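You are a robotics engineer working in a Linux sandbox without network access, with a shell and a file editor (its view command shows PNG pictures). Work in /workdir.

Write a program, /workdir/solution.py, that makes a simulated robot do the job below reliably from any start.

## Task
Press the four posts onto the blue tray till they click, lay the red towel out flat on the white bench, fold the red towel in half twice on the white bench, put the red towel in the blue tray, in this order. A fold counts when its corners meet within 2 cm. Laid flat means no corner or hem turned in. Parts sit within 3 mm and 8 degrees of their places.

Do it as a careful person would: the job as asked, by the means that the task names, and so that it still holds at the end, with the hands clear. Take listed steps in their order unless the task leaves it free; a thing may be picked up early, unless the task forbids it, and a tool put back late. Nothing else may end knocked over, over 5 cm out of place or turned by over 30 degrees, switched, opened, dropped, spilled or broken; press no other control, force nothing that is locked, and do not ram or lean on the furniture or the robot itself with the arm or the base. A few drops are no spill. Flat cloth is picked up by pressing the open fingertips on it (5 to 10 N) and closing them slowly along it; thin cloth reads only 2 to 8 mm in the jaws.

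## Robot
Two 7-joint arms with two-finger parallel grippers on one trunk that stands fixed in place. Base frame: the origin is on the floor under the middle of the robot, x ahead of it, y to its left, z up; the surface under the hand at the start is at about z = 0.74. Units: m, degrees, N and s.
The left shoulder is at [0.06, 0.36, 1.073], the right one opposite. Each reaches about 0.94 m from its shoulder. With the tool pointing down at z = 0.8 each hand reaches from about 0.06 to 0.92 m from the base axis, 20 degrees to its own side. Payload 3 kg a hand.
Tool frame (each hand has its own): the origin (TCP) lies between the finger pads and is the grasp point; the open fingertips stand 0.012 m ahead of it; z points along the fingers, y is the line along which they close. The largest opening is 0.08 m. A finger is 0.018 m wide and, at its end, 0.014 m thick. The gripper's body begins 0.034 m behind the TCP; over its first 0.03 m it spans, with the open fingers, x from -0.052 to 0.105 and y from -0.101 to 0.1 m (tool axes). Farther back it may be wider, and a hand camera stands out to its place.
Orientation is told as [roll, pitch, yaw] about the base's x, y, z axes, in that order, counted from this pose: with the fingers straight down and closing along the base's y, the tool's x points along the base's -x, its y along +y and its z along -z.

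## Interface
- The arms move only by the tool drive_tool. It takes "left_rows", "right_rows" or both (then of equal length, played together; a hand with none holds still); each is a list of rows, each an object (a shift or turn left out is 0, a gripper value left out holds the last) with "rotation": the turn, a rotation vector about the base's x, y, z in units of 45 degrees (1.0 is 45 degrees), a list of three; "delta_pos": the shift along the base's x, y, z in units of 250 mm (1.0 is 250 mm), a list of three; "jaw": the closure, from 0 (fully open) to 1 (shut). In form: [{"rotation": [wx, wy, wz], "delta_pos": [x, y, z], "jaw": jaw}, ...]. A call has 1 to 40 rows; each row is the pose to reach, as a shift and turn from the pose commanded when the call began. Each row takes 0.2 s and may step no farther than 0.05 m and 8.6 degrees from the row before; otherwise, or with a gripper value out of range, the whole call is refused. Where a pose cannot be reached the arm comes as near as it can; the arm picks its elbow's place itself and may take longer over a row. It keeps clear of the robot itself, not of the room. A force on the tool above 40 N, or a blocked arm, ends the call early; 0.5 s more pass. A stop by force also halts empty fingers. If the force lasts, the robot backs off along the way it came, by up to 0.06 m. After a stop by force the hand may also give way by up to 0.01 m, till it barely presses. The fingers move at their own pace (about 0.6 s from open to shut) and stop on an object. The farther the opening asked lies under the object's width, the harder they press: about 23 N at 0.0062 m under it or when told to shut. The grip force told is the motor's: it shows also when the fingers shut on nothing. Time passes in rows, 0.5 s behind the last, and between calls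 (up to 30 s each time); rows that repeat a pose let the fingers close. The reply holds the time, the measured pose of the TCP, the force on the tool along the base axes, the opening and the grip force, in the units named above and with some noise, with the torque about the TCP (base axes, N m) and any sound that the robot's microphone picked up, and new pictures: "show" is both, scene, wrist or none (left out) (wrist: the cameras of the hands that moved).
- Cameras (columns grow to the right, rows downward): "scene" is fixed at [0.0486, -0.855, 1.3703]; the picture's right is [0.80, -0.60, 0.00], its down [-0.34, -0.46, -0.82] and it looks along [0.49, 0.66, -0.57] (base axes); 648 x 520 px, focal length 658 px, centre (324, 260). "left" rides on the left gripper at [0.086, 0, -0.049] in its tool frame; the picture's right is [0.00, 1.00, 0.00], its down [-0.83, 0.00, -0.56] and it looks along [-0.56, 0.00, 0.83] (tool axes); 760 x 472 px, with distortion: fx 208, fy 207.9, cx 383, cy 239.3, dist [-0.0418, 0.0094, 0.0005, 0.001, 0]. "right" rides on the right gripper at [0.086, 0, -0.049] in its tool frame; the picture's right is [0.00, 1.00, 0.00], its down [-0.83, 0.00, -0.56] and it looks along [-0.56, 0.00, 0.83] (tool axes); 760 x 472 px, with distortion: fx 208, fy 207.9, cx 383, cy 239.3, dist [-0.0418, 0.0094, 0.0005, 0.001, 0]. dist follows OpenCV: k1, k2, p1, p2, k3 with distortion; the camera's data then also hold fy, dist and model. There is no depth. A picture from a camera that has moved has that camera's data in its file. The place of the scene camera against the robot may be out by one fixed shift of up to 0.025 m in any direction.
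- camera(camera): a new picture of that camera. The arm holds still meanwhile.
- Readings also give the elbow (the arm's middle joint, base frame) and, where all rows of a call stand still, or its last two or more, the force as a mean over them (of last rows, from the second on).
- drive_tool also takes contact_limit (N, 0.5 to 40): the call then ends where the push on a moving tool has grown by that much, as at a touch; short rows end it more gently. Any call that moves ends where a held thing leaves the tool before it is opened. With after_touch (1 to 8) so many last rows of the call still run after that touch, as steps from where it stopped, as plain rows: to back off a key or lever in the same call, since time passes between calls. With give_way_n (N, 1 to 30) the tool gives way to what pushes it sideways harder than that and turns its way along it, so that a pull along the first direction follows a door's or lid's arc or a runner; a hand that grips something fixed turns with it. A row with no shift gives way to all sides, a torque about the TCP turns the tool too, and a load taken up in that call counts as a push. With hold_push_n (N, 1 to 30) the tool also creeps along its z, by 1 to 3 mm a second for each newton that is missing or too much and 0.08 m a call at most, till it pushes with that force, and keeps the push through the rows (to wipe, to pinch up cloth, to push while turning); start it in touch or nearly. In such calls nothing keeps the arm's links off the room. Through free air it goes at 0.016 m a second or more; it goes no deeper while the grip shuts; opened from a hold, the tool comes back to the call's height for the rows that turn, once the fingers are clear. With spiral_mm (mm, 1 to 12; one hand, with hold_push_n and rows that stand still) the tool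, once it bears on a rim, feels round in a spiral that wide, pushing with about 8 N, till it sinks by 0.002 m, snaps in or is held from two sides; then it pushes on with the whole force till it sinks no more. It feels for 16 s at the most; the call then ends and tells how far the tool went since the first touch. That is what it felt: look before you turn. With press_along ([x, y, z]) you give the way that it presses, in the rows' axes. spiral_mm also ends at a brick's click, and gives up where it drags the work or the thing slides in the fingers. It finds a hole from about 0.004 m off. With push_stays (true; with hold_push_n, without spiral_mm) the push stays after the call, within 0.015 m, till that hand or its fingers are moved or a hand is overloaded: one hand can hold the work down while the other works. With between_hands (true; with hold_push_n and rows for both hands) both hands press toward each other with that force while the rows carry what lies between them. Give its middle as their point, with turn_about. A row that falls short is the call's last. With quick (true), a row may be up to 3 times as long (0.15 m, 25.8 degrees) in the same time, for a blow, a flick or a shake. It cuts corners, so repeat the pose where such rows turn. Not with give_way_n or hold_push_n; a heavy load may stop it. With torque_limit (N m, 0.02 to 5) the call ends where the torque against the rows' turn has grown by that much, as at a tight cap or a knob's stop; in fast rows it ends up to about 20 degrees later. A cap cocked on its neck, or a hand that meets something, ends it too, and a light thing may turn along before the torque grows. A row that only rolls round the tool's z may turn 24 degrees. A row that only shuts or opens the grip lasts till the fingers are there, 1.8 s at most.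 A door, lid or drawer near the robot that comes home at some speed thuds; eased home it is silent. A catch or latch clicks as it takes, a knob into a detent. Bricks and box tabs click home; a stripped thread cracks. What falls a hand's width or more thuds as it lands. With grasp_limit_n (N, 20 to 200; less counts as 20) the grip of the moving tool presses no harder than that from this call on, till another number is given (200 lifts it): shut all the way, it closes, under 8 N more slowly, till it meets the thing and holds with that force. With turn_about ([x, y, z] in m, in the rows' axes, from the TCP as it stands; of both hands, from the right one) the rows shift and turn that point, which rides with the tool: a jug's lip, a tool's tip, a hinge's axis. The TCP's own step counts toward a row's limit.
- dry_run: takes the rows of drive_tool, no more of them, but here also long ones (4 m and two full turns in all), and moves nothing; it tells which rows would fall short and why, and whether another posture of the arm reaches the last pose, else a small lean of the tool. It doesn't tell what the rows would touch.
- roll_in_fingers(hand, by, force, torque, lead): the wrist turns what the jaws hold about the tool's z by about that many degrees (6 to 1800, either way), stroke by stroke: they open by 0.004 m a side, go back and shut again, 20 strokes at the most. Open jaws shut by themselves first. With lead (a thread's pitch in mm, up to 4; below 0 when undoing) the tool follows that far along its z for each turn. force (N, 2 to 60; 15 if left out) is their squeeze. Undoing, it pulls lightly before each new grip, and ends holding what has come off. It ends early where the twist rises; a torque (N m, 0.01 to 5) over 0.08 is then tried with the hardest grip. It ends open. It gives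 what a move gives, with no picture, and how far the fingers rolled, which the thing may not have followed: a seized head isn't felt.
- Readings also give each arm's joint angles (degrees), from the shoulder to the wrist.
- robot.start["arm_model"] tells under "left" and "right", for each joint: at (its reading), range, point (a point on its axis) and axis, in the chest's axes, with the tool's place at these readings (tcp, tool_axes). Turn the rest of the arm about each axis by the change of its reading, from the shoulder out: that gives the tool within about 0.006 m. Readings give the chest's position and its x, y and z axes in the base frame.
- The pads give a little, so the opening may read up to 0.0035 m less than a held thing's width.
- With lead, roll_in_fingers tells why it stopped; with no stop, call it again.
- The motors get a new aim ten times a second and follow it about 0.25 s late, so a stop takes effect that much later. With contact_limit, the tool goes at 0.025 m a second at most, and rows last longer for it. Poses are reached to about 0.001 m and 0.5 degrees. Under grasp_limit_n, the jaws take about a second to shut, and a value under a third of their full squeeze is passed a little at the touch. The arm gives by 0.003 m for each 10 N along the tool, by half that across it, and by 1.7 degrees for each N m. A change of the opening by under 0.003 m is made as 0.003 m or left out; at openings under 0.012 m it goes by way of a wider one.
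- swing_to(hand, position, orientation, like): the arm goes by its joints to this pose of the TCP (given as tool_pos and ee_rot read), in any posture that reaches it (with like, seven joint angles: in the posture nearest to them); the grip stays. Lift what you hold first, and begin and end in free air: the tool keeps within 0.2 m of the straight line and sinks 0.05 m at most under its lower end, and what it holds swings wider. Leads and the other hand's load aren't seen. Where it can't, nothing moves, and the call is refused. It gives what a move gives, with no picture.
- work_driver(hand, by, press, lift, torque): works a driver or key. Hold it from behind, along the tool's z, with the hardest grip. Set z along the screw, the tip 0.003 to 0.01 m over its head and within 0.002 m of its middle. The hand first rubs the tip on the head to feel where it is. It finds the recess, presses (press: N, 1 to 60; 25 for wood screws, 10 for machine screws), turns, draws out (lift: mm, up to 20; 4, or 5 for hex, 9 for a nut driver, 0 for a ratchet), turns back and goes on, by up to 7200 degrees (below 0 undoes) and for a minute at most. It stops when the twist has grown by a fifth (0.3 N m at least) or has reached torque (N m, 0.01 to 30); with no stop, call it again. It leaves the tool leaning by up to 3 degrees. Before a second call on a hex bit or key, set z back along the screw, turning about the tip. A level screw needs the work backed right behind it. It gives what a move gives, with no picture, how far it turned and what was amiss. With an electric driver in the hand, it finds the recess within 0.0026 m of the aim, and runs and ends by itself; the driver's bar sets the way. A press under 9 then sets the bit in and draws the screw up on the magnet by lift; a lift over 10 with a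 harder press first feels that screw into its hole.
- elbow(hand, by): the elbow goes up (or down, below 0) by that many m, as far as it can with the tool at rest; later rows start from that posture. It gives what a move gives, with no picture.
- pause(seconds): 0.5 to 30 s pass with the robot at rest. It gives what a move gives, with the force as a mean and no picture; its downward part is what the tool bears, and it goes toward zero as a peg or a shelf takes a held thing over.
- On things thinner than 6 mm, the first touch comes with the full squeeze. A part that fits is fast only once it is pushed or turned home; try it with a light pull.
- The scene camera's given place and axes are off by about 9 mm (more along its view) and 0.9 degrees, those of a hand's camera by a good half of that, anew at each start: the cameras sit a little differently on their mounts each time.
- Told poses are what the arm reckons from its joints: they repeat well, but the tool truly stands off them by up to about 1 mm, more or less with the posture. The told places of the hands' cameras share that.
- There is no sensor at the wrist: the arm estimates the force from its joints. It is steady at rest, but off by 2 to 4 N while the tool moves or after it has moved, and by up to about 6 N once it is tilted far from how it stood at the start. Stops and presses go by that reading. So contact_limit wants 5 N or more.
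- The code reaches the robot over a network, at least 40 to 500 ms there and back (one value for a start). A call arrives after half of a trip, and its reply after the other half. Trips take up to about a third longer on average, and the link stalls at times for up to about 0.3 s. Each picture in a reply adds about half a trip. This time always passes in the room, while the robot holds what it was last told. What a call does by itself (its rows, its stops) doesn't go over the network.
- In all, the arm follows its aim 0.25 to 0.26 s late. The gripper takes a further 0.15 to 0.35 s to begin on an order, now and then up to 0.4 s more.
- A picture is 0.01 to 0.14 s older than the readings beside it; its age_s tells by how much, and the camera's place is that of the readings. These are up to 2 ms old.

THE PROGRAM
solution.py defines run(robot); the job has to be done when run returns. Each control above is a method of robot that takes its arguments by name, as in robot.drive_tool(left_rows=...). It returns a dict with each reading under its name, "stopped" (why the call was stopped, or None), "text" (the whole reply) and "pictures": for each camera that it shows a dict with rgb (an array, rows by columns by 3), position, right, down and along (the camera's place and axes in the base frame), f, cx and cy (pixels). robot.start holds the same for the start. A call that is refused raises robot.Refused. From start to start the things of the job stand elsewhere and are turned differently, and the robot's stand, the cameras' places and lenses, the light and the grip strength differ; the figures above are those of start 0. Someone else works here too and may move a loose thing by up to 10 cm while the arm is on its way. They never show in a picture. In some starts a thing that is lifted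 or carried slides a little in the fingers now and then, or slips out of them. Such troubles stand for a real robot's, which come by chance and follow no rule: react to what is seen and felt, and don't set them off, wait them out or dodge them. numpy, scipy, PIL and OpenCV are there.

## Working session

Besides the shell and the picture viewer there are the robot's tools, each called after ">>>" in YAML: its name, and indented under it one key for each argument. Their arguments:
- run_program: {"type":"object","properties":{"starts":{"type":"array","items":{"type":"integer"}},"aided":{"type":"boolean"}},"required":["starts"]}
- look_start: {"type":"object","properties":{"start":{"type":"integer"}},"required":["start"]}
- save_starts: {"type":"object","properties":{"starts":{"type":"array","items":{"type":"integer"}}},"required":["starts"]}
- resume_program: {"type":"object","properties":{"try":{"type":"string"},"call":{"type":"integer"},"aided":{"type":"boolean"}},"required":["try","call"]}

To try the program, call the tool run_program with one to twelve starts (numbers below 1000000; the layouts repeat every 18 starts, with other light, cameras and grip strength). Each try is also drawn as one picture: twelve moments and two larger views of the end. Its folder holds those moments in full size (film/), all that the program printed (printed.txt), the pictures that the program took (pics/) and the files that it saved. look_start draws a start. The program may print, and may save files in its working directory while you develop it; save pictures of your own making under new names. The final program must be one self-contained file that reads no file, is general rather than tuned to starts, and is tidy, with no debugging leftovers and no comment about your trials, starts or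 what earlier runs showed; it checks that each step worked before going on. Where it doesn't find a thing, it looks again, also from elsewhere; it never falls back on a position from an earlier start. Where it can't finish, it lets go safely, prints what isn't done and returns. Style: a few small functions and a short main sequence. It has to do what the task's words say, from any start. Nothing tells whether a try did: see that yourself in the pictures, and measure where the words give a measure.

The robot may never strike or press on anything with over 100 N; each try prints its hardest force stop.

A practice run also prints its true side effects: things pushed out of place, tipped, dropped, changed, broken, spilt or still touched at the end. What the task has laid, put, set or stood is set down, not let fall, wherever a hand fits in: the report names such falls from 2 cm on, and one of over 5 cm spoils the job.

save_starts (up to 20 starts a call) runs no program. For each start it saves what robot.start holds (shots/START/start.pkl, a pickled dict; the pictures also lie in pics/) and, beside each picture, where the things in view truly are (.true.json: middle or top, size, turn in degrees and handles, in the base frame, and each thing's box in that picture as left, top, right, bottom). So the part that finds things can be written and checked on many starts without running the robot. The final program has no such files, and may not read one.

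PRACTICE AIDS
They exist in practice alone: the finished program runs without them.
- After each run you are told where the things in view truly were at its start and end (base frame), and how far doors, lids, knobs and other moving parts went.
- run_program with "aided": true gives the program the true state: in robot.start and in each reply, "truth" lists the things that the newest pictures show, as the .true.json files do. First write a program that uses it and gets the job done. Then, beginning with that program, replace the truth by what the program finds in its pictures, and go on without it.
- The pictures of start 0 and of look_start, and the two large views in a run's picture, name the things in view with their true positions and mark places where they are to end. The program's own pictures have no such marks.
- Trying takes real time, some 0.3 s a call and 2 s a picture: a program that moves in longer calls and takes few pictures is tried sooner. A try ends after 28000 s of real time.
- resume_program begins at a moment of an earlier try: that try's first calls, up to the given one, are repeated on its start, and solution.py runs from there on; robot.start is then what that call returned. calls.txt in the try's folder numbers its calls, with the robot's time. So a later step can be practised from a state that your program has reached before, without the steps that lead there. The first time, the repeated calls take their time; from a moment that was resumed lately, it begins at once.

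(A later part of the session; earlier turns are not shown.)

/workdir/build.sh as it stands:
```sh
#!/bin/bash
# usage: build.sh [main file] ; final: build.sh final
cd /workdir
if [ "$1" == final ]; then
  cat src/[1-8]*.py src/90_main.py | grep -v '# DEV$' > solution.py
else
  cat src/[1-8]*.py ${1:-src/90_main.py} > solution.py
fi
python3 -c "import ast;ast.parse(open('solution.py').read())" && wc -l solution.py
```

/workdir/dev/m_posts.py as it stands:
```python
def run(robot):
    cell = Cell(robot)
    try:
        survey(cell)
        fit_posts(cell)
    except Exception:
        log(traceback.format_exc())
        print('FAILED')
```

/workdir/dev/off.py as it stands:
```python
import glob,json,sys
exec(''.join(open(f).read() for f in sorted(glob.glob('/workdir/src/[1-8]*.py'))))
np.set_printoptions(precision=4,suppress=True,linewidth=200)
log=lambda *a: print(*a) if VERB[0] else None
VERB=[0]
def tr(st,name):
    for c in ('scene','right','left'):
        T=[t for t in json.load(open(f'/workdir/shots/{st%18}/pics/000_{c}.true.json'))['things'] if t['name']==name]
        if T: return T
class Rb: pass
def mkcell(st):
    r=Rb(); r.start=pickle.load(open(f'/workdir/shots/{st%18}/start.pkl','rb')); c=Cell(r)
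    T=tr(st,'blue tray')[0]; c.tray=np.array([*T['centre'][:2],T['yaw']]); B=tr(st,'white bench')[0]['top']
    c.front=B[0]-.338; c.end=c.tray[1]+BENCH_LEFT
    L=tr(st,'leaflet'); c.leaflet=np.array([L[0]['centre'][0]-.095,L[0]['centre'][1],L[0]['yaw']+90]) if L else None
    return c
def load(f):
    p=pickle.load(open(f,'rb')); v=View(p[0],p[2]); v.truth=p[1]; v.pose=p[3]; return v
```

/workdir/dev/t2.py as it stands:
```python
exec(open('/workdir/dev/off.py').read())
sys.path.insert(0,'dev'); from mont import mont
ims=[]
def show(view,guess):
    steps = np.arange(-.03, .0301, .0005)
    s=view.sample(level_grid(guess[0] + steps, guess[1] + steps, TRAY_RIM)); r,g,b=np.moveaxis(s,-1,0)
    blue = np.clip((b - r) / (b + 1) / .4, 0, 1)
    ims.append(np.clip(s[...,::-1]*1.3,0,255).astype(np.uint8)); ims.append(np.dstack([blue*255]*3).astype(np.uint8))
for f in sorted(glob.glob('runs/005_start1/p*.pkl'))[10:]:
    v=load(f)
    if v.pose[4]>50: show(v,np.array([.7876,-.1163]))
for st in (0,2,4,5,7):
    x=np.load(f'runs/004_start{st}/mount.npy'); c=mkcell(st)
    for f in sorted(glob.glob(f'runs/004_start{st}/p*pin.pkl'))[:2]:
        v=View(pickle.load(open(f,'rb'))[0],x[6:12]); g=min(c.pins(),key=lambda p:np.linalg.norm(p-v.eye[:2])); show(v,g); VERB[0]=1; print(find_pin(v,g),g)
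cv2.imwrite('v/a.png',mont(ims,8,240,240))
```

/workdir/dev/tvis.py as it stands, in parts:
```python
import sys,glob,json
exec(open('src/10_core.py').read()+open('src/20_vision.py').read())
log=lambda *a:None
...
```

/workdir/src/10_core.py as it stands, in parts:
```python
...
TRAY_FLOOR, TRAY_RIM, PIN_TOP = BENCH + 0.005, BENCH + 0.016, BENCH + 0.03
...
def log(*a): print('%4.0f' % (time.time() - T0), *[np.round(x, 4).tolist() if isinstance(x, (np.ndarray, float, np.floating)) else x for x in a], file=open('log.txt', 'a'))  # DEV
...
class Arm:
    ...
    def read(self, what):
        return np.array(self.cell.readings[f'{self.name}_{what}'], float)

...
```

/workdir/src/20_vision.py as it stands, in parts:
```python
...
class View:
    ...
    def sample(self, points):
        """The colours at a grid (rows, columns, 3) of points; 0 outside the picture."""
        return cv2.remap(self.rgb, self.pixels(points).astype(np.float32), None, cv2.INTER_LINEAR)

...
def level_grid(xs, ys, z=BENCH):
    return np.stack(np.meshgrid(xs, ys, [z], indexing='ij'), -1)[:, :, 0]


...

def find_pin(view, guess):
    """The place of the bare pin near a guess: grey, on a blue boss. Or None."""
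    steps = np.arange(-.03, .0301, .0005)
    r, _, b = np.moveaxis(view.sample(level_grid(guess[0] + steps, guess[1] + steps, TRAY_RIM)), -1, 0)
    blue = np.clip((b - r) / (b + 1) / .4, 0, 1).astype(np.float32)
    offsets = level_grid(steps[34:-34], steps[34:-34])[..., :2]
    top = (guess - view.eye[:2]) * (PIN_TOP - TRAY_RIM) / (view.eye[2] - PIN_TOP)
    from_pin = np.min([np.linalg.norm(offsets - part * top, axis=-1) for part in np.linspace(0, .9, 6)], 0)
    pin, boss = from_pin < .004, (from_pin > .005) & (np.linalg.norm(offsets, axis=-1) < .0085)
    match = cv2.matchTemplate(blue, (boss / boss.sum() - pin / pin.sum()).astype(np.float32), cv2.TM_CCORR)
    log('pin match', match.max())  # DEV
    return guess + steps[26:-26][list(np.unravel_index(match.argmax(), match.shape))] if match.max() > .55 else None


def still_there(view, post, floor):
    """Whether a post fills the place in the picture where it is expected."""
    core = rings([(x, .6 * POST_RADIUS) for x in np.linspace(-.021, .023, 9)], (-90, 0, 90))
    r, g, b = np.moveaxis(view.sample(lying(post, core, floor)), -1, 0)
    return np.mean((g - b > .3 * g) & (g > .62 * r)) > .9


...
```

View /workdir/v/a.png

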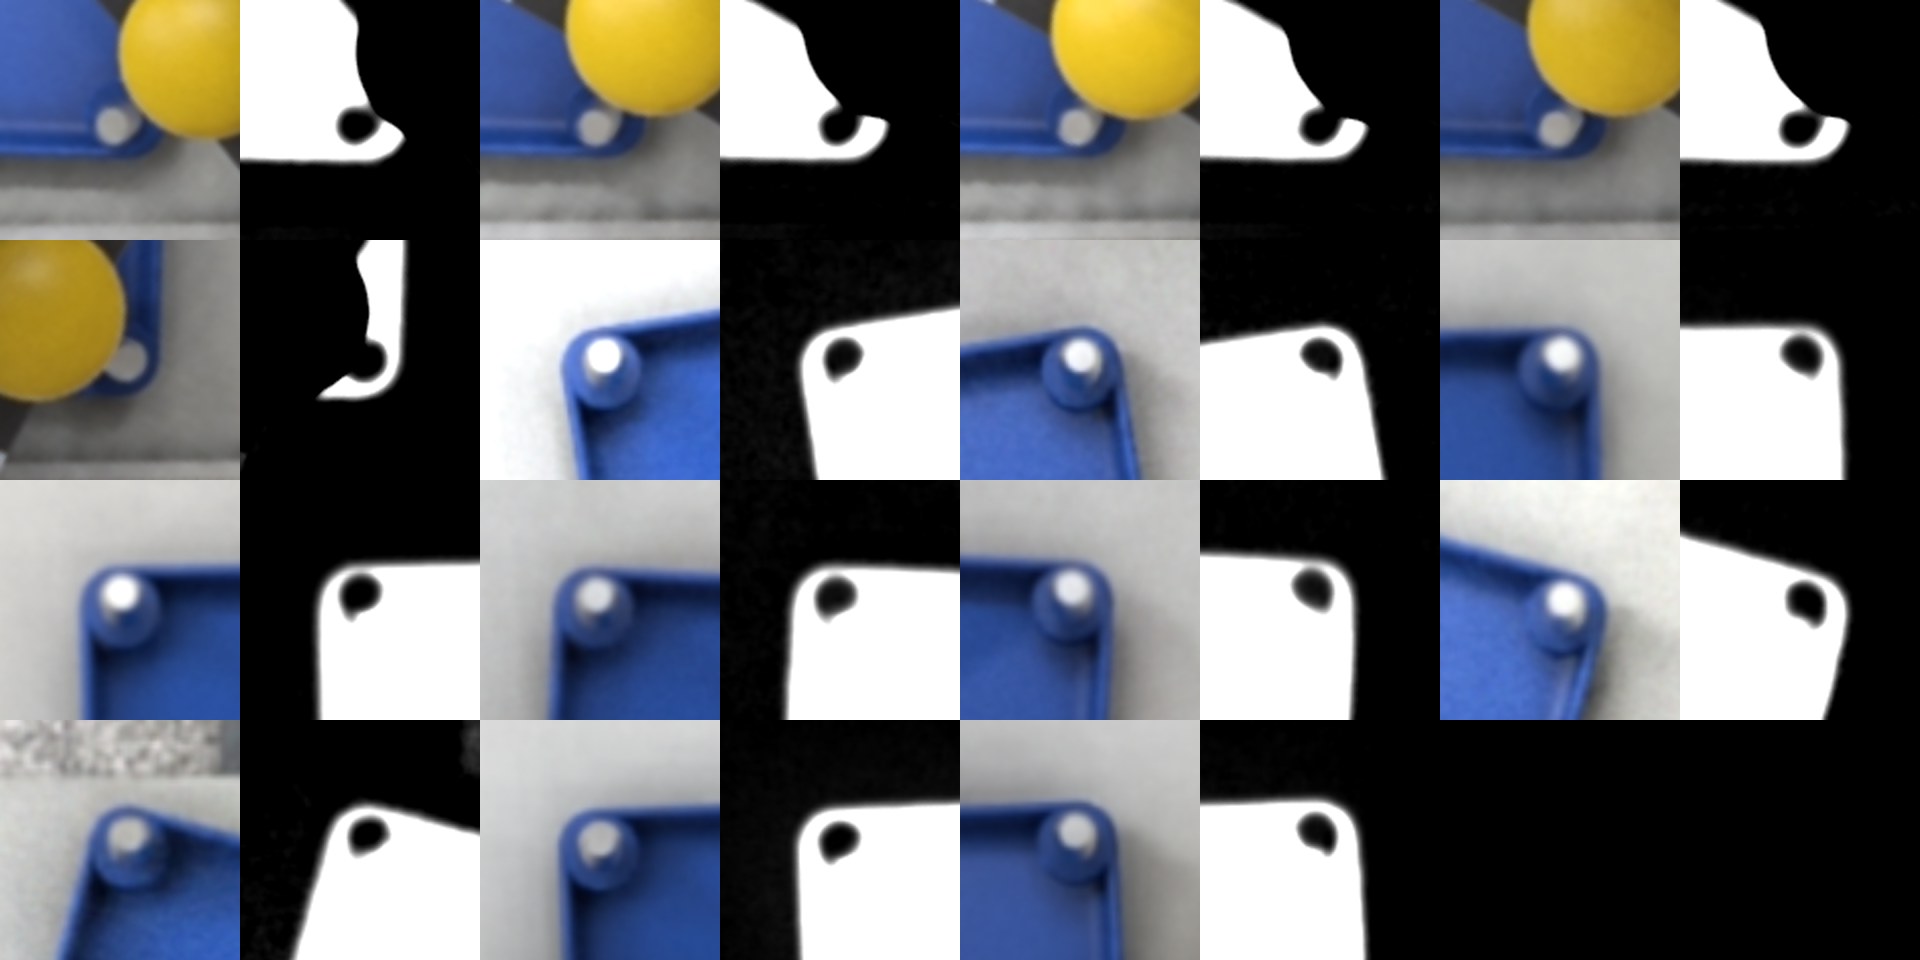

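```bash
cd /workdir && python3 - <<'EOF'
s=open('src/20_vision.py').read()
a=s.index("def find_pin("); b=s.index("def still_there(")
s=s[:a]+'''def find_pin(view, guess):
    """The place of the bare pin near a guess: a grey disc amid the blue. Or None."""
    steps = np.arange(-.03, .0301, .0005)
    r, _, b = np.moveaxis(view.sample(level_grid(guess[0] + steps, guess[1] + steps, PIN_TOP - .002)), -1, 0)
    blue = np.clip((b - r) / (b + 1) / .45, 0, 1).astype(np.float32)
    radii = np.hypot(*np.meshgrid(steps[45:-45], steps[45:-45]))
    disc, ring = radii < .0038, (radii > .0045) & (radii < .007)
    match = cv2.matchTemplate(blue, (ring / ring.sum() - disc / disc.sum()).astype(np.float32), cv2.TM_CCORR)
    log('pin match', match.max())  # DEV
    return guess + steps[15:-15][list(np.unravel_index(match.argmax(), match.shape))] if match.max() > .4 else None


'''+s[b:]
open('src/20_vision.py','w').write(s)
EOF
python3 dev/t2.py; ./build.sh dev/m_posts.py
```

```text
pin match 0.7963728
[ 0.3786 -0.558 ] [ 0.3761 -0.5585]
pin match 0.79154426
[ 0.3423 -0.3314] [ 0.3403 -0.3319]
pin match 0.7210851
[0.3303 0.1355] [0.3283 0.136 ]
pin match 0.74647284
[ 0.3343 -0.0929] [ 0.3323 -0.0934]
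pin match 0.71512115
[ 0.4819 -0.343 ] [ 0.4794 -0.3415]
pin match 0.7021662
[ 0.4961 -0.0345] [ 0.4956 -0.0325]
pin match 0.7671209
[ 0.3378 -0.1157] [ 0.3343 -0.1172]
pin match 0.79753053
[ 0.2769 -0.3368] [ 0.2749 -0.3388]
pin match 0.82349813
[ 0.5659 -0.363 ] [ 0.5634 -0.363 ]
pin match 0.7989561
[ 0.5559 -0.1343] [ 0.5554 -0.1338]
776 solution.py
```

>>> run_program:
  starts: [0,1,3,2]
  aided: true

```text
start 0: the program ran to its end; ended at 102 s after 64 calls; force stops 0; side effects: none; picture: runs/006_start0/film.png
truly, at the start (base frame, m): blue tray middle [0.511, -0.421, 0.755], turned -81.0 degrees; yellow post middle [0.457, -0.068, 0.75], turned -92.0 degrees; yellow post middle [0.501, -0.177, 0.75], turned 47.0 degrees; yellow post middle [0.424, -0.186, 0.75], turned 113.0 degrees; yellow post middle [0.339, -0.104, 0.75], turned 32.0 degrees; red towel middle [0.508, 0.036, 0.758], its own corners [[0.378, -0.022, 0.741], [0.45, 0.011, 0.741], [0.53, -0.005, 0.776], [0.538, 0.159, 0.741]], 22% lying open; white bench top [0.593, 0.02, 0.74], turned 90.0 degrees; towel tray top [0.511, -0.421, 0.745], turned -81.0 degrees; leaflet middle [0.819, -0.322, 0.873], turned -88.0 degrees
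truly, at the end (base frame, m): blue tray middle [0.511, -0.421, 0.755], turned -81.0 degrees; yellow post middle [0.457, -0.068, 0.75], turned -92.0 degrees; yellow post middle [0.501, -0.177, 0.75], turned 47.0 degrees; yellow post middle [0.424, -0.186, 0.75], turned 113.0 degrees; yellow post middle [0.339, -0.104, 0.75], turned 32.0 degrees; red towel middle [0.508, 0.036, 0.758], its own corners [[0.378, -0.022, 0.741], [0.45, 0.011, 0.741], [0.53, -0.005, 0.776], [0.538, 0.159, 0.741]], 22% lying open; white bench top [0.593, 0.02, 0.74], turned 90.0 degrees; towel tray top [0.511, -0.421, 0.745], turned -81.0 degrees; leaflet middle [0.819, -0.322, 0.873], turned -88.0 degrees
FAILED

start 1: the program ran to its end; ended at 190 s after 113 calls; force stops 0; side effects: none; picture: runs/006_start1/film.png
truly, at the start (base frame, m): blue tray middle [0.63, -0.227, 0.755], turned 88.0 degrees; yellow post middle [0.491, 0.0, 0.75], turned -133.0 degrees; yellow post middle [0.749, 0.073, 0.75], turned 139.0 degrees; yellow post middle [0.622, 0.064, 0.75], turned -41.0 degrees; yellow post middle [0.4, -0.058, 0.75], turned 81.0 degrees; red towel middle [0.621, 0.287, 0.761], its own corners [[0.538, 0.173, 0.741], [0.605, 0.211, 0.742], [0.756, 0.262, 0.741], [0.588, 0.446, 0.741]], 24% lying open; white bench top [0.693, 0.17, 0.74], turned 90.0 degrees; towel tray top [0.63, -0.227, 0.745], turned 88.0 degrees; leaflet middle [0.914, -0.182, 0.873], turned -89.0 degrees
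truly, at the end (base frame, m): blue tray middle [0.628, -0.22, 0.755], turned 89.0 degrees; yellow post middle [0.78, -0.336, 0.784], turned -139.0 degrees; yellow post middle [0.472, -0.331, 0.784], turned 48.0 degrees; yellow post middle [0.476, -0.103, 0.784], turned 120.0 degrees; yellow post middle [0.784, -0.108, 0.784], turned 140.0 degrees; red towel middle [0.621, 0.287, 0.761], its own corners [[0.538, 0.173, 0.741], [0.605, 0.211, 0.742], [0.756, 0.262, 0.741], [0.588, 0.446, 0.741]], 24% lying open; white bench top [0.693, 0.17, 0.74], turned 90.0 degrees; towel tray top [0.628, -0.22, 0.745], turned 89.0 degrees; red flush cap middle [0.495, -0.62, 0.748], turned -90.0 degrees; blue jet middle [0.565, -0.63, 0.749], turned -90.0 degrees; blue jet middle [0.625, -0.63, 0.749], turned -90.0 degrees; red flush cap middle [0.495, -0.685, 0.748], turned -90.0 degrees; leaflet middle [0.914, -0.182, 0.873], turned -89.0 degrees; blue jet middle [0.565, -0.685, 0.749], turned -90.0 degrees; blue jet middle [0.625, -0.685, 0.749], turned -90.0 degrees

start 3: the program ran to its end; ended at 185 s after 105 calls; force stops 0; side effects: tray post is still touched; picture: runs/006_start3/film.png
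truly, at the start (base frame, m): blue tray middle [0.475, -0.282, 0.755], turned 102.0 degrees; yellow post middle [0.449, -0.039, 0.75], turned 166.0 degrees; yellow post middle [0.527, -0.072, 0.75], turned -77.0 degrees; yellow post middle [0.613, -0.063, 0.75], turned -57.0 degrees; yellow post middle [0.508, 0.057, 0.75], turned 66.0 degrees; red towel middle [0.588, 0.222, 0.758], its own corners [[0.455, 0.183, 0.741], [0.529, 0.211, 0.742], [0.582, 0.196, 0.796], [0.636, 0.387, 0.741]], 24% lying open; white bench top [0.593, 0.17, 0.74], turned 90.0 degrees; towel tray top [0.475, -0.282, 0.745], turned 102.0 degrees; leaflet middle [0.783, -0.176, 0.873], turned -89.0 degrees
truly, at the end (base frame, m): blue tray middle [0.486, -0.266, 0.755], turned 104.0 degrees; yellow post middle [0.662, -0.34, 0.784], turned 152.0 degrees; yellow post middle [0.6, -0.166, 0.756], turned -176.0 degrees; yellow post middle [0.613, -0.063, 0.75], turned -57.0 degrees; yellow post middle [0.353, -0.107, 0.99], turned -92.0 degrees; red towel middle [0.588, 0.222, 0.758], its own corners [[0.455, 0.183, 0.741], [0.529, 0.211, 0.742], [0.582, 0.196, 0.796], [0.636, 0.387, 0.741]], 24% lying open; white bench top [0.593, 0.17, 0.74], turned 90.0 degrees; towel tray top [0.486, -0.266, 0.745], turned 104.0 degrees
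FAILED

start 2: the program ran to its end; ended at 55 s after 91 calls; force stops 0; side effects: none; picture: runs/006_start2/film.png
truly, at the start (base frame, m): blue tray middle [0.485, 0.024, 0.755], turned 91.0 degrees; yellow post middle [0.635, 0.401, 0.75], turned -165.0 degrees; yellow post middle [0.315, 0.223, 0.75], turned 173.0 degrees; yellow post middle [0.574, 0.25, 0.75], turned 171.0 degrees; yellow post middle [0.493, 0.204, 0.75], turned -68.0 degrees; red towel middle [0.571, 0.514, 0.759], its own corners [[0.45, 0.432, 0.741], [0.533, 0.49, 0.743], [0.587, 0.521, 0.778], [0.54, 0.683, 0.743]], 25% lying open; white bench top [0.593, 0.47, 0.74], turned 90.0 degrees; towel tray top [0.485, 0.024, 0.745], turned 91.0 degrees; leaflet middle [0.804, 0.18, 0.873], turned -97.0 degrees
truly, at the end (base frame, m): blue tray middle [0.485, 0.024, 0.755], turned 91.0 degrees; yellow post middle [0.635, 0.401, 0.75], turned -165.0 degrees; yellow post middle [0.315, 0.223, 0.75], turned 173.0 degrees; yellow post middle [0.574, 0.25, 0.75], turned 171.0 degrees; yellow post middle [0.493, 0.204, 0.75], turned -68.0 degrees; red towel middle [0.571, 0.514, 0.759], its own corners [[0.45, 0.432, 0.741], [0.533, 0.49, 0.743], [0.587, 0.521, 0.778], [0.54, 0.683, 0.743]], 25% lying open; white bench top [0.593, 0.47, 0.74], turned 90.0 degrees; towel tray top [0.485, 0.024, 0.745], turned 91.0 degrees; leaflet middle [0.804, 0.18, 0.873], turned -97.0 degrees
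FAILED
```

```bash
cd /workdir; sed -n '/calibrated/,$p' runs/006_start1/log.txt | cut -c1-330 | head -75
```

```text
  55 calibrated [-0.0043, 0.0014, 0.0142, -0.0105, 0.0026, -0.0004, -0.0014, -0.0019, 0.0063, -0.0022, 0.0033, 0.0001] [8, 8, 8, 7] [[0.3997, -0.057, 259.5447], [0.6226, 0.0643, 139.6377], [0.4905, 0.0004, 46.4954], [0.7501, 0.0733, 319.327]]
  55 plan right 15 13 13 13 0.2478 q [8.0, -20.0, 9.0, 136.0, 7.0, 78.0, 14.0]
  61   t 31.0 right [0.4196, -0.2284, 1.0797, -0.1, 15.1] F [0.3, 1.1, 0.5] w 0.0799 0.0 q [9.0, -20.0, 8.0, 136.0, 7.0, 78.0, 14.0]
  63 kept 10 right
  63 tray [0.6306, -0.2275, 268.36] leaflet [0.8255, -0.186, 2.3777]
  63 plan right 15 6 6 6 0.9185 q [26.0, 13.0, 21.0, 127.0, -20.0, 66.0, -199.0]
  63 plan right 15 6 6 6 1.9832 q [26.0, 13.0, 21.0, 127.0, -20.0, 66.0, -199.0]
  71   t 37.1 right [0.4006, -0.0505, 0.9069, -100.6, -27.0] F [-0.5, 0.0, 1.1] w 0.0799 0.1 q [25.0, 13.0, 23.0, 127.0, -20.0, 66.0, -199.0]
  73   t 38.1 right [0.4006, -0.051, 0.8266, 259.8, -27.1] F [0.3, 0.1, 1.6] w 0.0421 0.0 q [26.0, 23.0, 21.0, 127.0, -27.0, 58.0, -193.0]
  75 kept 11 right
  76   t 39.1 right [0.4015, -0.0505, 0.7845, 259.2, -26.8] F [0.7, 0.6, 0.4] w 0.0421 0.0 q [27.0, 29.0, 19.0, 126.0, -30.0, 54.0, -190.0]
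  78   t 40.8 right [0.4008, -0.0505, 0.7564, 259.8, -26.9] F [0.3, 0.1, 1.1] w 0.0421 0.0 q [27.0, 33.0, 18.0, 125.0, -32.0, 52.0, -188.0]
  80   t 42.2 right [0.401, -0.0507, 0.7565, 259.8, -27.1] F [-0.1, -0.6, 0.2] w 0.0198 37.0 q [27.0, 33.0, 18.0, 125.0, -32.0, 52.0, -188.0]
  85   t 44.1 right [0.4004, -0.0516, 0.9059, 259.5, -26.9] F [0.3, -0.4, -0.5] w 0.0198 37.2 q [24.0, 13.0, 24.0, 127.0, -21.0, 66.0, -199.0]
  86 plan right 540 164 97 78 0.7057 q [44.0, 42.0, -15.0, 91.0, -71.0, 53.0, -58.0]
  95   t 49.0 right [0.7491, -0.0838, 0.9299, 139.8, 63.0] F [-0.3, -0.7, -0.4] w 0.0194 37.3 q [44.0, 42.0, -16.0, 91.0, -71.0, 53.0, -58.0]
  99   t 50.2 right [0.7492, -0.0841, 0.8304, 139.6, 63.0] F [-0.9, 0.0, 0.3] w 0.0194 37.3 q [43.0, 53.0, -16.0, 86.0, -72.0, 51.0, -50.0]
 100 kept 12 right
 100 pin match 0.794700026512146
 100 held [-0.0047, -0.0014] 0.0217 0.0204
 100 pin [0.787, -0.1143] [0.7885, -0.1173]
 103   t 51.8 right [0.7825, -0.1127, 0.8121, 140.4, 62.9] F [0.3, -0.9, -0.2] w 0.0194 37.3 q [40.0, 58.0, -16.0, 81.0, -73.0, 48.0, -52.0]
 106   t 53.4 right [0.783, -0.1127, 0.7956, 139.9, 62.8] F [-0.2, -2.1, 1.1] w 0.0194 37.0 q [39.0, 60.0, -16.0, 79.0, -73.0, 48.0, -51.0]
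 117   t 58.3 right [0.7817, -0.1101, 0.7907, 139.4, 63.9] F [0.2, -2.3, 1.0] w 0.0194 37.0 q [40.0, 61.0, -16.0, 78.0, -73.0, 49.0, -50.0]
 117       ['the right tool went since the first touch: [-0.0013, 0.0026, -0.0011]', 'heard: snap', 'stopped in row 5 (right hand): it sank and bears again, or is held from two sides; the commanded pose is now the measured one']
 117 press {'stopped': 'stopped in row 5 (right hand): it sank and bears again, or is held from two sides; the commanded pose is now the measured one', 'time_s': 58.3, 'the right tool went since the first touch': [-0.0013, 0.0026, -0.0011], 'heard': 'snap', 'stopped in row 5 (right hand)': 'it sank and bears again, or is held fr
 120   t 59.7 right [0.7824, -0.1104, 0.79, 139.4, 63.9] F [0.0, -1.7, -0.2] w 0.0335 0.0 q [40.0, 61.0, -16.0, 78.0, -73.0, 49.0, -50.0]
 123   t 61.7 right [0.7488, -0.0844, 0.9296, 140.3, 63.0] F [0.8, -1.6, -0.4] w 0.0335 0.0 q [44.0, 42.0, -15.0, 91.0, -71.0, 53.0, -58.0]
 125 kept 13 right
 125 plan right 15 13 11 11 0.2703 q [78.0, 15.0, -31.0, 136.0, 65.0, 7.0, -59.0]
 125 plan right 15 13 11 6 0.9117 q [58.0, 13.0, -11.0, 139.0, 51.0, 3.0, -50.0]
 129   t 65.7 right [0.4862, -0.004, 0.9066, 46.3, -27.0] F [0.1, 1.1, 0.6] w 0.0335 0.1 q [54.0, 13.0, -8.0, 139.0, 48.0, 2.0, -47.0]
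 131   t 67.1 right [0.4857, -0.0047, 0.8269, 46.9, -27.1] F [0.2, -0.3, -0.7] w 0.0418 0.0 q [16.0, 31.0, 35.0, 129.0, 77.0, -16.0, -84.0]
 132 kept 14 right
 134   t 68.2 right [0.4858, -0.0042, 0.7842, 46.4, -27.0] F [-0.3, 1.2, -0.9] w 0.0418 0.1 q [8.0, 42.0, 42.0, 129.0, 62.0, -25.0, -77.0]
 136   t 70.0 right [0.4859, -0.0049, 0.7565, 46.2, -26.9] F [-1.2, 0.1, -0.8] w 0.0418 0.0 q [7.0, 47.0, 42.0, 128.0, 55.0, -27.0, -73.0]
 139   t 71.4 right [0.486, -0.0051, 0.7563, 46.2, -26.9] F [-0.9, 0.2, -0.6] w 0.0198 36.8 q [7.0, 48.0, 42.0, 128.0, 55.0, -27.0, -73.0]
 142   t 73.2 right [0.4859, -0.0041, 0.9063, 46.5, -27.0] F [-0.3, -0.5, -1.2] w 0.0194 36.9 q [54.0, 13.0, -8.0, 139.0, 48.0, 2.0, -48.0]
 142 plan right 540 173 111 74 0.4634 q [-8.0, 27.0, 0.0, 113.0, 104.0, 43.0, 45.0]
 154   t 78.8 right [0.7429, -0.38, 0.93, 220.2, 63.1] F [-2.1, -1.3, -0.2] w 0.0194 37.4 q [-8.0, 27.0, -0.0, 113.0, 104.0, 43.0, 45.0]
 157   t 80.0 right [0.7423, -0.379, 0.8311, 219.7, 63.0] F [-0.5, -1.0, 0.7] w 0.0194 36.7 q [-9.0, 39.0, 0.0, 108.0, 110.0, 45.0, 35.0]
 158 kept 15 right
 158 pin match 0.7613999843597412
 158 held [-0.006, -0.001] 0.0218 0.0205
 158 pin [0.782, -0.3411] [0.782, -0.3466]
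 162   t 81.6 right [0.7782, -0.3457, 0.8115, 220.1, 63.0] F [-1.5, 0.2, -0.5] w 0.0194 37.0 q [-6.0, 45.0, 2.0, 100.0, 112.0, 42.0, 36.0]
 164   t 83.0 right [0.7776, -0.3456, 0.7955, 220.1, 63.0] F [-0.5, 0.2, 0.2] w 0.0194 37.3 q [-6.0, 47.0, 2.0, 99.0, 113.0, 42.0, 34.0]
 190   t 95.3 right [0.777, -0.3405, 0.7914, 220.1, 63.4] F [-3.2, -1.3, 3.4] w 0.0194 37.3 q [-7.0, 48.0, 3.0, 98.0, 113.0, 42.0, 34.0]
 190       ['the right tool went since the first touch: [-0.0009, 0.005, -0.001]', 'heard: snap', 'stopped in row 5 (right hand): it sank and bears again, or is held from two sides; the commanded pose is now the measured one']
 190 press {'stopped': 'stopped in row 5 (right hand): it sank and bears again, or is held from two sides; the commanded pose is now the measured one', 'time_s': 95.3, 'the right tool went since the first touch': [-0.0009, 0.005, -0.001], 'heard': 'snap', 'stopped in row 5 (right hand)': 'it sank and bears again, or is held from
 192   t 96.7 right [0.7778, -0.3408, 0.7906, 220.1, 63.4] F [-0.6, -1.1, -1.8] w 0.0335 0.0 q [-7.0, 48.0, 3.0, 98.0, 113.0, 42.0, 34.0]
 195   t 98.8 right [0.7429, -0.3794, 0.9305, 219.4, 62.9] F [-0.9, -1.2, 0.2] w 0.0335 0.1 q [-9.0, 27.0, 2.0, 113.0, 103.0, 42.0, 45.0]
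 196 kept 16 right
 196 plan right 15 13 13 13 0.0 q [30.0, 44.0, 0.0, 78.0, 27.0, 70.0, -121.0]
 196 plan right 15 13 13 13 0.8006 q [17.0, 45.0, 18.0, 79.0, 14.0, 67.0, -115.0]
 201   t 103.6 right [0.6273, 0.06, 0.9067, 139.8, -27.2] F [-0.9, 0.4, 0.3] w 0.0335 0.0 q [17.0, 45.0, 18.0, 79.0, 14.0, 67.0, -115.0]
 203   t 104.7 right [0.6278, 0.0598, 0.8266, 139.6, -26.9] F [0.2, 0.0, -0.7] w 0.0418 0.1 q [18.0, 52.0, 18.0, 78.0, 13.0, 61.0, -117.0]
 204 kept 17 right
 206   t 105.9 right [0.6276, 0.0601, 0.7845, 139.7, -26.9] F [-1.6, 0.2, 0.2] w 0.0418 0.2 q [18.0, 57.0, 18.0, 76.0, 12.0, 58.0, -118.0]
 207   t 107.6 right [0.6269, 0.0606, 0.7564, 139.5, -27.0] F [-0.5, -0.1, 0.7] w 0.0418 0.1 q [18.0, 60.0, 18.0, 75.0, 12.0, 56.0, -118.0]
 210   t 109.5 right [0.627, 0.0606, 0.7565, 139.5, -27.0] F [-0.5, -0.1, 0.7] w 0.0194 37.3 q [18.0, 60.0, 18.0, 75.0, 12.0, 56.0, -118.0]
 215   t 111.4 right [0.6275, 0.0597, 0.9059, 139.4, -26.9] F [-0.2, 0.4, -0.4] w 0.0194 37.2 q [17.0, 45.0, 18.0, 79.0, 14.0, 67.0, -115.0]
 216 plan right 540 391 381 307 0.3928 q [69.0, 21.0, -14.0, 122.0, -51.0, 80.0, -36.0]
 222   t 115.5 right [0.4538, -0.0638, 0.9297, 120.2, 63.3] F [0.4, -1.3, -0.5] w 0.0194 36.4 q [69.0, 21.0, -14.0, 122.0, -51.0, 80.0, -36.0]
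 225   t 116.7 right [0.4531, -0.0638, 0.8302, 119.6, 62.6] F [-0.9, -1.2, 1.2] w 0.0194 36.9 q [67.0, 33.0, -13.0, 120.0, -50.0, 72.0, -29.0]
 226 kept 18 right
 226 pin match 0.7533000111579895
 226 held [-0.0051, -0.0012] 0.0214 0.0206
 226 pin [0.4748, -0.1034] [0.4793, -0.1084]
 229   t 118.3 right [0.4713, -0.1003, 0.8122, 120.4, 63.0] F [-0.7, -1.0, 1.9] w 0.0194 36.7 q [64.0, 34.0, -14.0, 122.0, -54.0, 68.0, -28.0]
 232   t 119.9 right [0.4714, -0.099, 0.7958, 120.4, 63.4] F [0.0, -2.0, 1.0] w 0.0194 37.2 q [64.0, 37.0, -14.0, 121.0, -55.0, 67.0, -26.0]
 238   t 123.7 right [0.4721, -0.0978, 0.7909, 119.6, 63.3] F [-0.3, -0.9, 2.7] w 0.0194 37.1 q [64.0, 38.0, -14.0, 120.0, -54.0, 67.0, -26.0]
 238       ['the right tool went since the first touch: [0.0004, 0.0015, -0.0009]', 'heard: snap', 'stopped in row 5 (right hand): it sank and bears again, or is held from two sides; the commanded pose is now the measured one']
 238 press {'stopped': 'stopped in row 5 (right hand): it sank and bears again, or is held from two sides; the commanded pose is now the measured one', 'time_s': 123.7, 'the right tool went since the first touch': [0.0004, 0.0015, -0.0009], 'heard': 'snap', 'stopped in row 5 (right hand)': 'it sank and bears again, or is held fr
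 240   t 125.1 right [0.4721, -0.0979, 0.7909, 119.6, 63.4] F [0.1, -1.0, 1.2] w 0.0335 0.1 q [64.0, 38.0, -14.0, 120.0, -54.0, 67.0, -26.0]
```

```bash
cd /workdir && for s in 0 2; do echo == $s; cut -c1-200 runs/006_start$s/log.txt | head -64 | grep -v kept; done
```

```text
== 0
   0 plan left 15 14 14 14 0.1373 q [10.0, -22.0, -3.0, 142.0, 1.0, 74.0, 8.0]
   0 plan left 15 14 14 14 0.1373 q [10.0, -22.0, -3.0, 142.0, 1.0, 74.0, 8.0]
   4   t 2.6 left [0.4205, 0.3044, 1.0497, -0.3, 15.1] F [0.3, -0.5, 0.4] w 0.08 0.1 q [10.0, -22.0, -2.0, 142.0, 1.0, 74.0, 7.0]
   4 plan right 15 14 14 14 0.107 q [-13.0, -23.0, 5.0, 139.0, -0.0, 79.0, -9.0]
   5   t 4.0 right [0.4205, -0.4153, 1.0804, 0.1, 14.8] F [-2.1, 0.9, 1.5] w 0.08 0.1 q [-12.0, -23.0, 4.0, 139.0, -0.0, 79.0, -9.0]
   8 tray [0.5097, -0.4155, 99.1674] leaflet [0.7281, -0.3245, 1.7859]
   8 plan right 15 14 14 14 0.0257 q [-14.0, -20.0, -0.0, 141.0, -4.0, 74.0, -13.0]
   8 plan right 15 14 14 14 0.0257 q [-14.0, -20.0, -0.0, 141.0, -4.0, 74.0, -13.0]
  10   t 5.5 right [0.4199, -0.4657, 1.0505, 0.2, 15.0] F [-1.3, 0.8, 1.5] w 0.08 0.1 q [-15.0, -20.0, 0.0, 141.0, -4.0, 74.0, -13.0]
  10 plan left 15 12 12 12 0.1644 q [39.0, 3.0, 5.0, 112.0, 10.0, 76.0, 40.0]
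  14   t 8.0 left [0.4203, -0.028, 1.0803, 0.0, 15.0] F [-1.1, -1.5, 1.0] w 0.08 0.1 q [34.0, 3.0, 10.0, 112.0, 10.0, 76.0, 40.0]
  15 plan left 45 42 42 42 0.1959 q [37.0, 33.0, 20.0, 95.0, -13.0, 64.0, 1.0]
  18   t 10.2 left [0.444, -0.1542, 0.92, -60.1, 10.1] F [-0.6, -0.4, -0.1] w 0.08 0.0 q [37.0, 32.0, 19.0, 95.0, -13.0, 64.0, 1.0]
  19 plan left 45 24 24 21 0.6436 q [67.0, 20.0, -19.0, 117.0, 24.0, 43.0, 92.0]
  24   t 14.3 left [0.4432, -0.1031, 0.9196, 60.0, 9.8] F [-0.8, -0.1, 0.5] w 0.08 0.1 q [66.0, 20.0, -18.0, 118.0, 23.0, 42.0, 92.0]
  27 plan left 45 36 36 36 0.2431 q [33.0, 32.0, 15.0, 83.0, 13.0, 86.0, 44.0]
  30   t 16.7 left [0.4589, -0.1293, 0.9998, -0.1, 29.9] F [-2.7, -0.8, -0.7] w 0.08 0.1 q [33.0, 32.0, 15.0, 83.0, 13.0, 86.0, 44.0]
  31 plan left 15 14 14 14 0.3057 q [-3.0, -22.0, 10.0, 142.0, 5.0, 75.0, 4.0]
  31 plan left 15 14 14 14 0.3057 q [-3.0, -22.0, 10.0, 142.0, 5.0, 75.0, 4.0]
  35   t 19.7 left [0.4202, 0.3052, 1.0499, 0.0, 15.0] F [-0.4, -0.5, -1.0] w 0.08 0.1 q [-3.0, -22.0, 10.0, 142.0, 5.0, 74.0, 4.0]
  35 plan right 15 13 13 13 0.134 q [8.0, -21.0, 9.0, 137.0, 7.0, 78.0, 14.0]
  38   t 21.2 right [0.4196, -0.229, 1.0799, 0.0, 14.9] F [-1.7, -0.2, 1.3] w 0.08 0.1 q [8.0, -21.0, 9.0, 137.0, 7.0, 78.0, 14.0]
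  40 plan right 45 27 27 27 0.5427 q [17.0, -4.0, 9.0, 148.0, 18.0, 37.0, 72.0]
  43   t 24.0 right [0.443, -0.1551, 0.9202, -60.0, 10.0] F [-0.2, 1.0, 1.2] w 0.08 0.1 q [15.0, -4.0, 11.0, 148.0, 18.0, 38.0, 72.0]
  44 plan right 45 45 45 45 0.4589 q [21.0, 3.0, 14.0, 137.0, -7.0, 49.0, -20.0]
  49   t 27.4 right [0.4436, -0.103, 0.9199, 60.2, 10.2] F [-0.6, -0.4, 1.9] w 0.08 0.1 q [19.0, 4.0, 16.0, 137.0, -7.0, 49.0, -20.0]
  51 plan right 45 42 42 42 0.1955 q [42.0, 6.0, -17.0, 120.0, 14.0, 82.0, 19.0]
  54   t 29.6 right [0.4585, -0.1292, 0.9996, 0.0, 30.0] F [-1.5, 0.9, 0.5] w 0.08 0.0 q [40.0, 6.0, -15.0, 120.0, 14.0, 82.0, 19.0]
  57 calibrated [-0.0011, 0.0025, 0.0109, -0.0099, -0.0025, 0.0063, -0.0017, 0.0028, -0.0022, 0.002, -0.0073, 0.0022] [8, 8, 8, 8] [[0.4566, -0.0674, 86.7076], [0.3392, -0.1033, 212.348], [0.4238, -0.
  57 plan right 15 14 14 14 0.2086 q [-2.0, -23.0, -5.0, 139.0, -4.0, 79.0, -5.0]
  62   t 33.9 right [0.4202, -0.4159, 1.0802, 0.2, 14.9] F [-1.2, 0.6, 1.4] w 0.08 0.0 q [-2.0, -23.0, -6.0, 139.0, -4.0, 79.0, -6.0]
  64 tray [0.5118, -0.4207, 99.0026] leaflet [0.7319, -0.3298, 1.9905]
  64 plan right 15 10 0 0 inf q [36.0, 3.0, 5.0, 139.0, 4.0, 65.0, -174.0]
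  64 plan right 15 1 1 1 2.1518 q [133.0, 39.0, -91.0, 152.0, 21.0, 40.0, 88.0]
  64 plan right 15 1 1 0 inf q [36.0, -3.0, -1.0, 150.0, -38.0, 46.0, -202.0]
  64 plan right 15 1 1 1 2.1518 q [133.0, 39.0, -91.0, 152.0, 21.0, 40.0, 88.0]
  65 plan right 180 102 102 98 0.1465 q [23.0, 6.0, 4.0, 132.0, 8.0, 56.0, 22.0]
  67   t 36.1 right [0.4725, -0.1321, 0.9279, 0.2, 15.0] F [-1.7, 0.4, 1.1] w 0.08 0.1 q [18.0, 6.0, 9.0, 132.0, 7.0, 56.0, 22.0]
  69 posts [[0.3393, -0.1027, 212.182], [0.4239, -0.1849, 292.3704], [0.4569, -0.0669, 86.9649], [0.5006, -0.1759, 227.1963]]
  69 plan right 15 10 0 0 inf q [36.0, 3.0, 4.0, 139.0, 4.0, 65.0, -174.0]
  69 plan right 15 1 1 1 2.1378 q [133.0, 40.0, -91.0, 151.0, 22.0, 40.0, 89.0]
  69 plan right 15 1 1 0 inf q [35.0, -3.0, -1.0, 150.0, -38.0, 46.0, -202.0]
  69 plan right 15 1 1 1 2.1378 q [133.0, 40.0, -91.0, 151.0, 22.0, 40.0, 89.0]
  69 plan right 15 14 14 14 0.1693 q [-8.0, -20.0, -7.0, 141.0, -6.0, 74.0, -12.0]
  69 plan right 15 14 14 14 0.1693 q [-8.0, -20.0, -7.0, 141.0, -6.0, 74.0, -12.0]
  73   t 39.2 right [0.421, -0.4702, 1.0494, 0.1, 15.0] F [-1.5, 0.2, 1.6] w 0.08 0.1 q [-8.0, -20.0, -7.0, 140.0, -6.0, 74.0, -12.0]
  73 plan right 15 1 1 0 inf q [35.0, -3.0, -1.0, 150.0, -38.0, 46.0, -202.0]
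  73 plan right 180 102 102 98 0.1375 q [16.0, 8.0, 15.0, 129.0, -2.0, 58.0, 3.0]
  77   t 41.8 right [0.4675, -0.1124, 0.9281, 30.1, 15.2] F [-1.9, 1.0, 1.6] w 0.08 0.0 q [15.0, 8.0, 17.0, 129.0, -2.0, 58.0, 3.0]
  78 posts [[0.4243, -0.1854, 292.7046], [0.3395, -0.1031, 212.1204], [0.501, -0.1761, 226.7817], [0.4572, -0.0637, 267.2979]]
  78 plan right 15 10 0 0 inf q [36.0, 3.0, 4.0, 139.0, 4.0, 65.0, -174.0]
  78 plan right 15 1 1 1 2.1436 q [133.0, 39.0, -91.0, 151.0, 22.0, 40.0, 88.0]
== 2
   0 plan left 15 15 15 15 0.1635 q [-29.0, 3.0, -14.0, 116.0, -10.0, 72.0, -39.0]
   0 plan left 15 15 15 15 0.1635 q [-29.0, 3.0, -14.0, 116.0, -10.0, 72.0, -39.0]
   3   t 2.0 left [0.42, 0.7394, 1.0505, -0.2, 14.9] F [-1.1, 0.5, -1.5] w 0.08 0.1 q [-32.0, 3.0, -11.0, 116.0, -10.0, 72.0, -39.0]
   3 plan right 15 12 12 12 0.0744 q [33.0, 2.0, 10.0, 113.0, 10.0, 76.0, 40.0]
   4   t 3.2 right [0.4204, 0.019, 1.0794, -0.2, 15.0] F [0.3, 1.3, -0.9] w 0.08 0.0 q [37.0, 2.0, 6.0, 114.0, 10.0, 76.0, 40.0]
   6 tray [0.481, 0.0181, 90.6219] leaflet [0.7012, 0.1831, -4.6971]
   6 plan right 15 12 12 12 0.0467 q [29.0, -2.0, 10.0, 123.0, 10.0, 72.0, 34.0]
   6 plan right 15 12 12 12 0.0467 q [29.0, -2.0, 10.0, 123.0, 10.0, 72.0, 34.0]
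   8   t 4.8 right [0.4205, -0.0324, 1.0505, -0.2, 15.0] F [2.0, 1.7, -1.0] w 0.08 0.1 q [34.0, -2.0, 4.0, 123.0, 10.0, 72.0, 35.0]
   8 plan left 15 14 14 14 0.178 q [-12.0, -24.0, 11.0, 140.0, 4.0, 79.0, -4.0]
  11   t 6.6 left [0.42, 0.3585, 1.0802, -0.2, 15.0] F [-0.6, 1.8, 0.3] w 0.08 0.0 q [-12.0, -24.0, 11.0, 140.0, 4.0, 79.0, -4.0]
  13 plan left 45 45 33 2 2.5474 q [-37.0, 7.0, 55.0, 137.0, -17.0, 48.0, -30.0]
  16   t 9.0 left [0.5136, 0.2326, 0.92, -60.2, 10.0] F [-1.2, 2.0, -0.3] w 0.08 0.0 q [-38.0, 7.0, 55.0, 136.0, -17.0, 48.0, -30.0]
  17 plan left 45 33 33 0 inf q [-21.0, 2.0, 29.0, 141.0, 12.0, 42.0, -202.0]
  17 plan left 45 33 33 33 0.0 q [19.0, 1.0, -12.0, 142.0, 14.0, 42.0, 56.0]
  17 plan left 15 15 15 15 0.2039 q [-57.0, 3.0, 14.0, 116.0, -11.0, 72.0, -38.0]
  17 plan left 15 15 15 15 0.2039 q [-57.0, 3.0, 14.0, 116.0, -11.0, 72.0, -38.0]
  22   t 12.2 left [0.4209, 0.7378, 1.0502, -0.2, 14.9] F [0.0, 2.9, 0.0] w 0.08 0.0 q [-62.0, 3.0, 20.0, 116.0, -12.0, 72.0, -38.0]
  22 plan left 45 33 33 33 0.4706 q [25.0, 1.0, -18.0, 142.0, 14.0, 42.0, 56.0]
  28   t 16.3 left [0.5129, 0.2846, 0.9195, 60.0, 10.1] F [0.9, 1.4, 1.8] w 0.08 0.0 q [-3.0, 1.0, 10.0, 142.0, 14.0, 42.0, 56.0]
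  30 plan left 45 42 42 42 0.232 q [-2.0, 11.0, 13.0, 113.0, 3.0, 86.0, 10.0]
  33   t 18.6 left [0.5283, 0.2585, 0.9994, -0.2, 30.0] F [-2.0, 2.1, -1.2] w 0.08 0.0 q [-2.0, 11.0, 13.0, 113.0, 3.0, 86.0, 10.0]
  35 plan left 15 15 15 15 0.2425 q [-46.0, 3.0, 3.0, 116.0, -11.0, 72.0, -38.0]
  35 plan left 15 15 15 15 0.2425 q [-46.0, 3.0, 3.0, 116.0, -11.0, 72.0, -38.0]
  38   t 20.9 left [0.4196, 0.739, 1.0501, 0.0, 15.1] F [-1.1, 0.6, -0.9] w 0.08 0.0 q [-38.0, 3.0, -6.0, 116.0, -10.0, 72.0, -39.0]
  38 plan right 15 12 12 12 0.17 q [41.0, 21.0, 13.0, 89.0, 8.0, 80.0, 51.0]
  40   t 22.8 right [0.4202, 0.1587, 1.0796, 0.2, 15.0] F [0.0, 2.3, -1.4] w 0.08 0.1 q [42.0, 21.0, 12.0, 89.0, 8.0, 80.0, 51.0]
  42 plan right 45 21 21 21 0.6271 q [66.0, 45.0, -21.0, 78.0, 28.0, 59.0, 96.0]
  44   t 25.0 right [0.5134, 0.2331, 0.9197, -59.9, 10.1] F [0.4, 1.2, -1.2] w 0.08 0.1 q [65.0, 45.0, -20.0, 78.0, 28.0, 59.0, 97.0]
  47 plan right 45 0 0 0 inf q [60.0, 66.0, -15.0, 38.0, 13.0, 93.0, -8.0]
  47 plan right 45 0 0 0 inf q [60.0, 66.0, -15.0, 38.0, 13.0, 93.0, -8.0]
  47 plan right 45 0 0 0 inf q [29.0, 75.0, 74.0, 38.0, -47.0, 100.0, -202.0]
  47 plan right 45 0 0 0 inf q [29.0, 75.0, 74.0, 38.0, -47.0, 100.0, -202.0]
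  48 calibrated [0.0026, 0.0018, -0.0047, -0.0029, 0.0033, -0.003, 0.0006, 0.0079, -0.0044, 0.0067, 0.0108, -0.0022] [6, 6, 6, 4] [[0.3143, 0.2225, 353.4775], [0.4927, 0.2028, 111.6361], [0.5739, 0.24
  48 plan right 15 12 12 12 0.2854 q [33.0, 2.0, 10.0, 114.0, 10.0, 76.0, 40.0]
  52   t 28.5 right [0.4202, 0.0177, 1.0805, 0.0, 14.8] F [1.3, 1.1, -0.4] w 0.08 0.1 q [36.0, 1.0, 7.0, 114.0, 10.0, 76.0, 39.0]
  54 tray [0.4862, 0.0239, 90.9961] leaflet [0.7012, 0.1831, -4.6971]
  54 plan right 15 9 6 6 0.6046 q [107.0, 31.0, -38.0, 113.0, -14.0, 38.0, 91.0]
  54 plan right 15 9 6 5 0.9594 q [107.0, 31.0, -38.0, 113.0, -14.0, 38.0, 91.0]
  55 REFUSED it found no way there; nothing moved
  55 REFUSED it found no way there; nothing moved
  55 REFUSED it found no way there; nothing moved
  56 REFUSED it found no way there; nothing moved
  56 plan right 180 109 109 106 0.656 q [40.0, 56.0, 15.0, 54.0, 2.0, 73.0, 78.0]
  60   t 32.0 right [0.5409, 0.2477, 0.9279, -30.0, 15.1] F [1.1, 1.6, -1.5] w 0.08 0.1 q [41.0, 56.0, 14.0, 54.0, 3.0, 74.0, 78.0]
  62 posts [[0.3148, 0.222, 354.6711], [0.4932, 0.2022, 111.0744], [0.5743, 0.2487, 350.8584], [0.6351, 0.4008, 15.0165]]
  62 plan right 15 9 6 6 0.5694 q [107.0, 30.0, -38.0, 113.0, -14.0, 37.0, 90.0]
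  62 plan right 15 9 6 3 0.8992 q [107.0, 30.0, -38.0, 113.0, -14.0, 37.0, 90.0]
  63 REFUSED it found no way there; nothing moved
  63 REFUSED it found no way there; nothing moved
  64 REFUSED it found no way there; nothing moved
  64 plan right 180 109 109 79 0.3581 q [40.0, 56.0, 15.0, 54.0, 2.0, 73.0, 78.0]
  65   t 33.7 right [0.5409, 0.2474, 0.9279, -30.0, 15.1] F [1.3, 1.8, -1.4] w 0.08 0.1 q [41.0, 56.0, 14.0, 54.0, 3.0, 74.0, 78.0]
  67 posts [[0.3149, 0.2222, 354.6187], [0.4933, 0.2024, 111.0221], [0.6353, 0.4009, 15.0233], [0.5745, 0.2487, 350.9289]]
```

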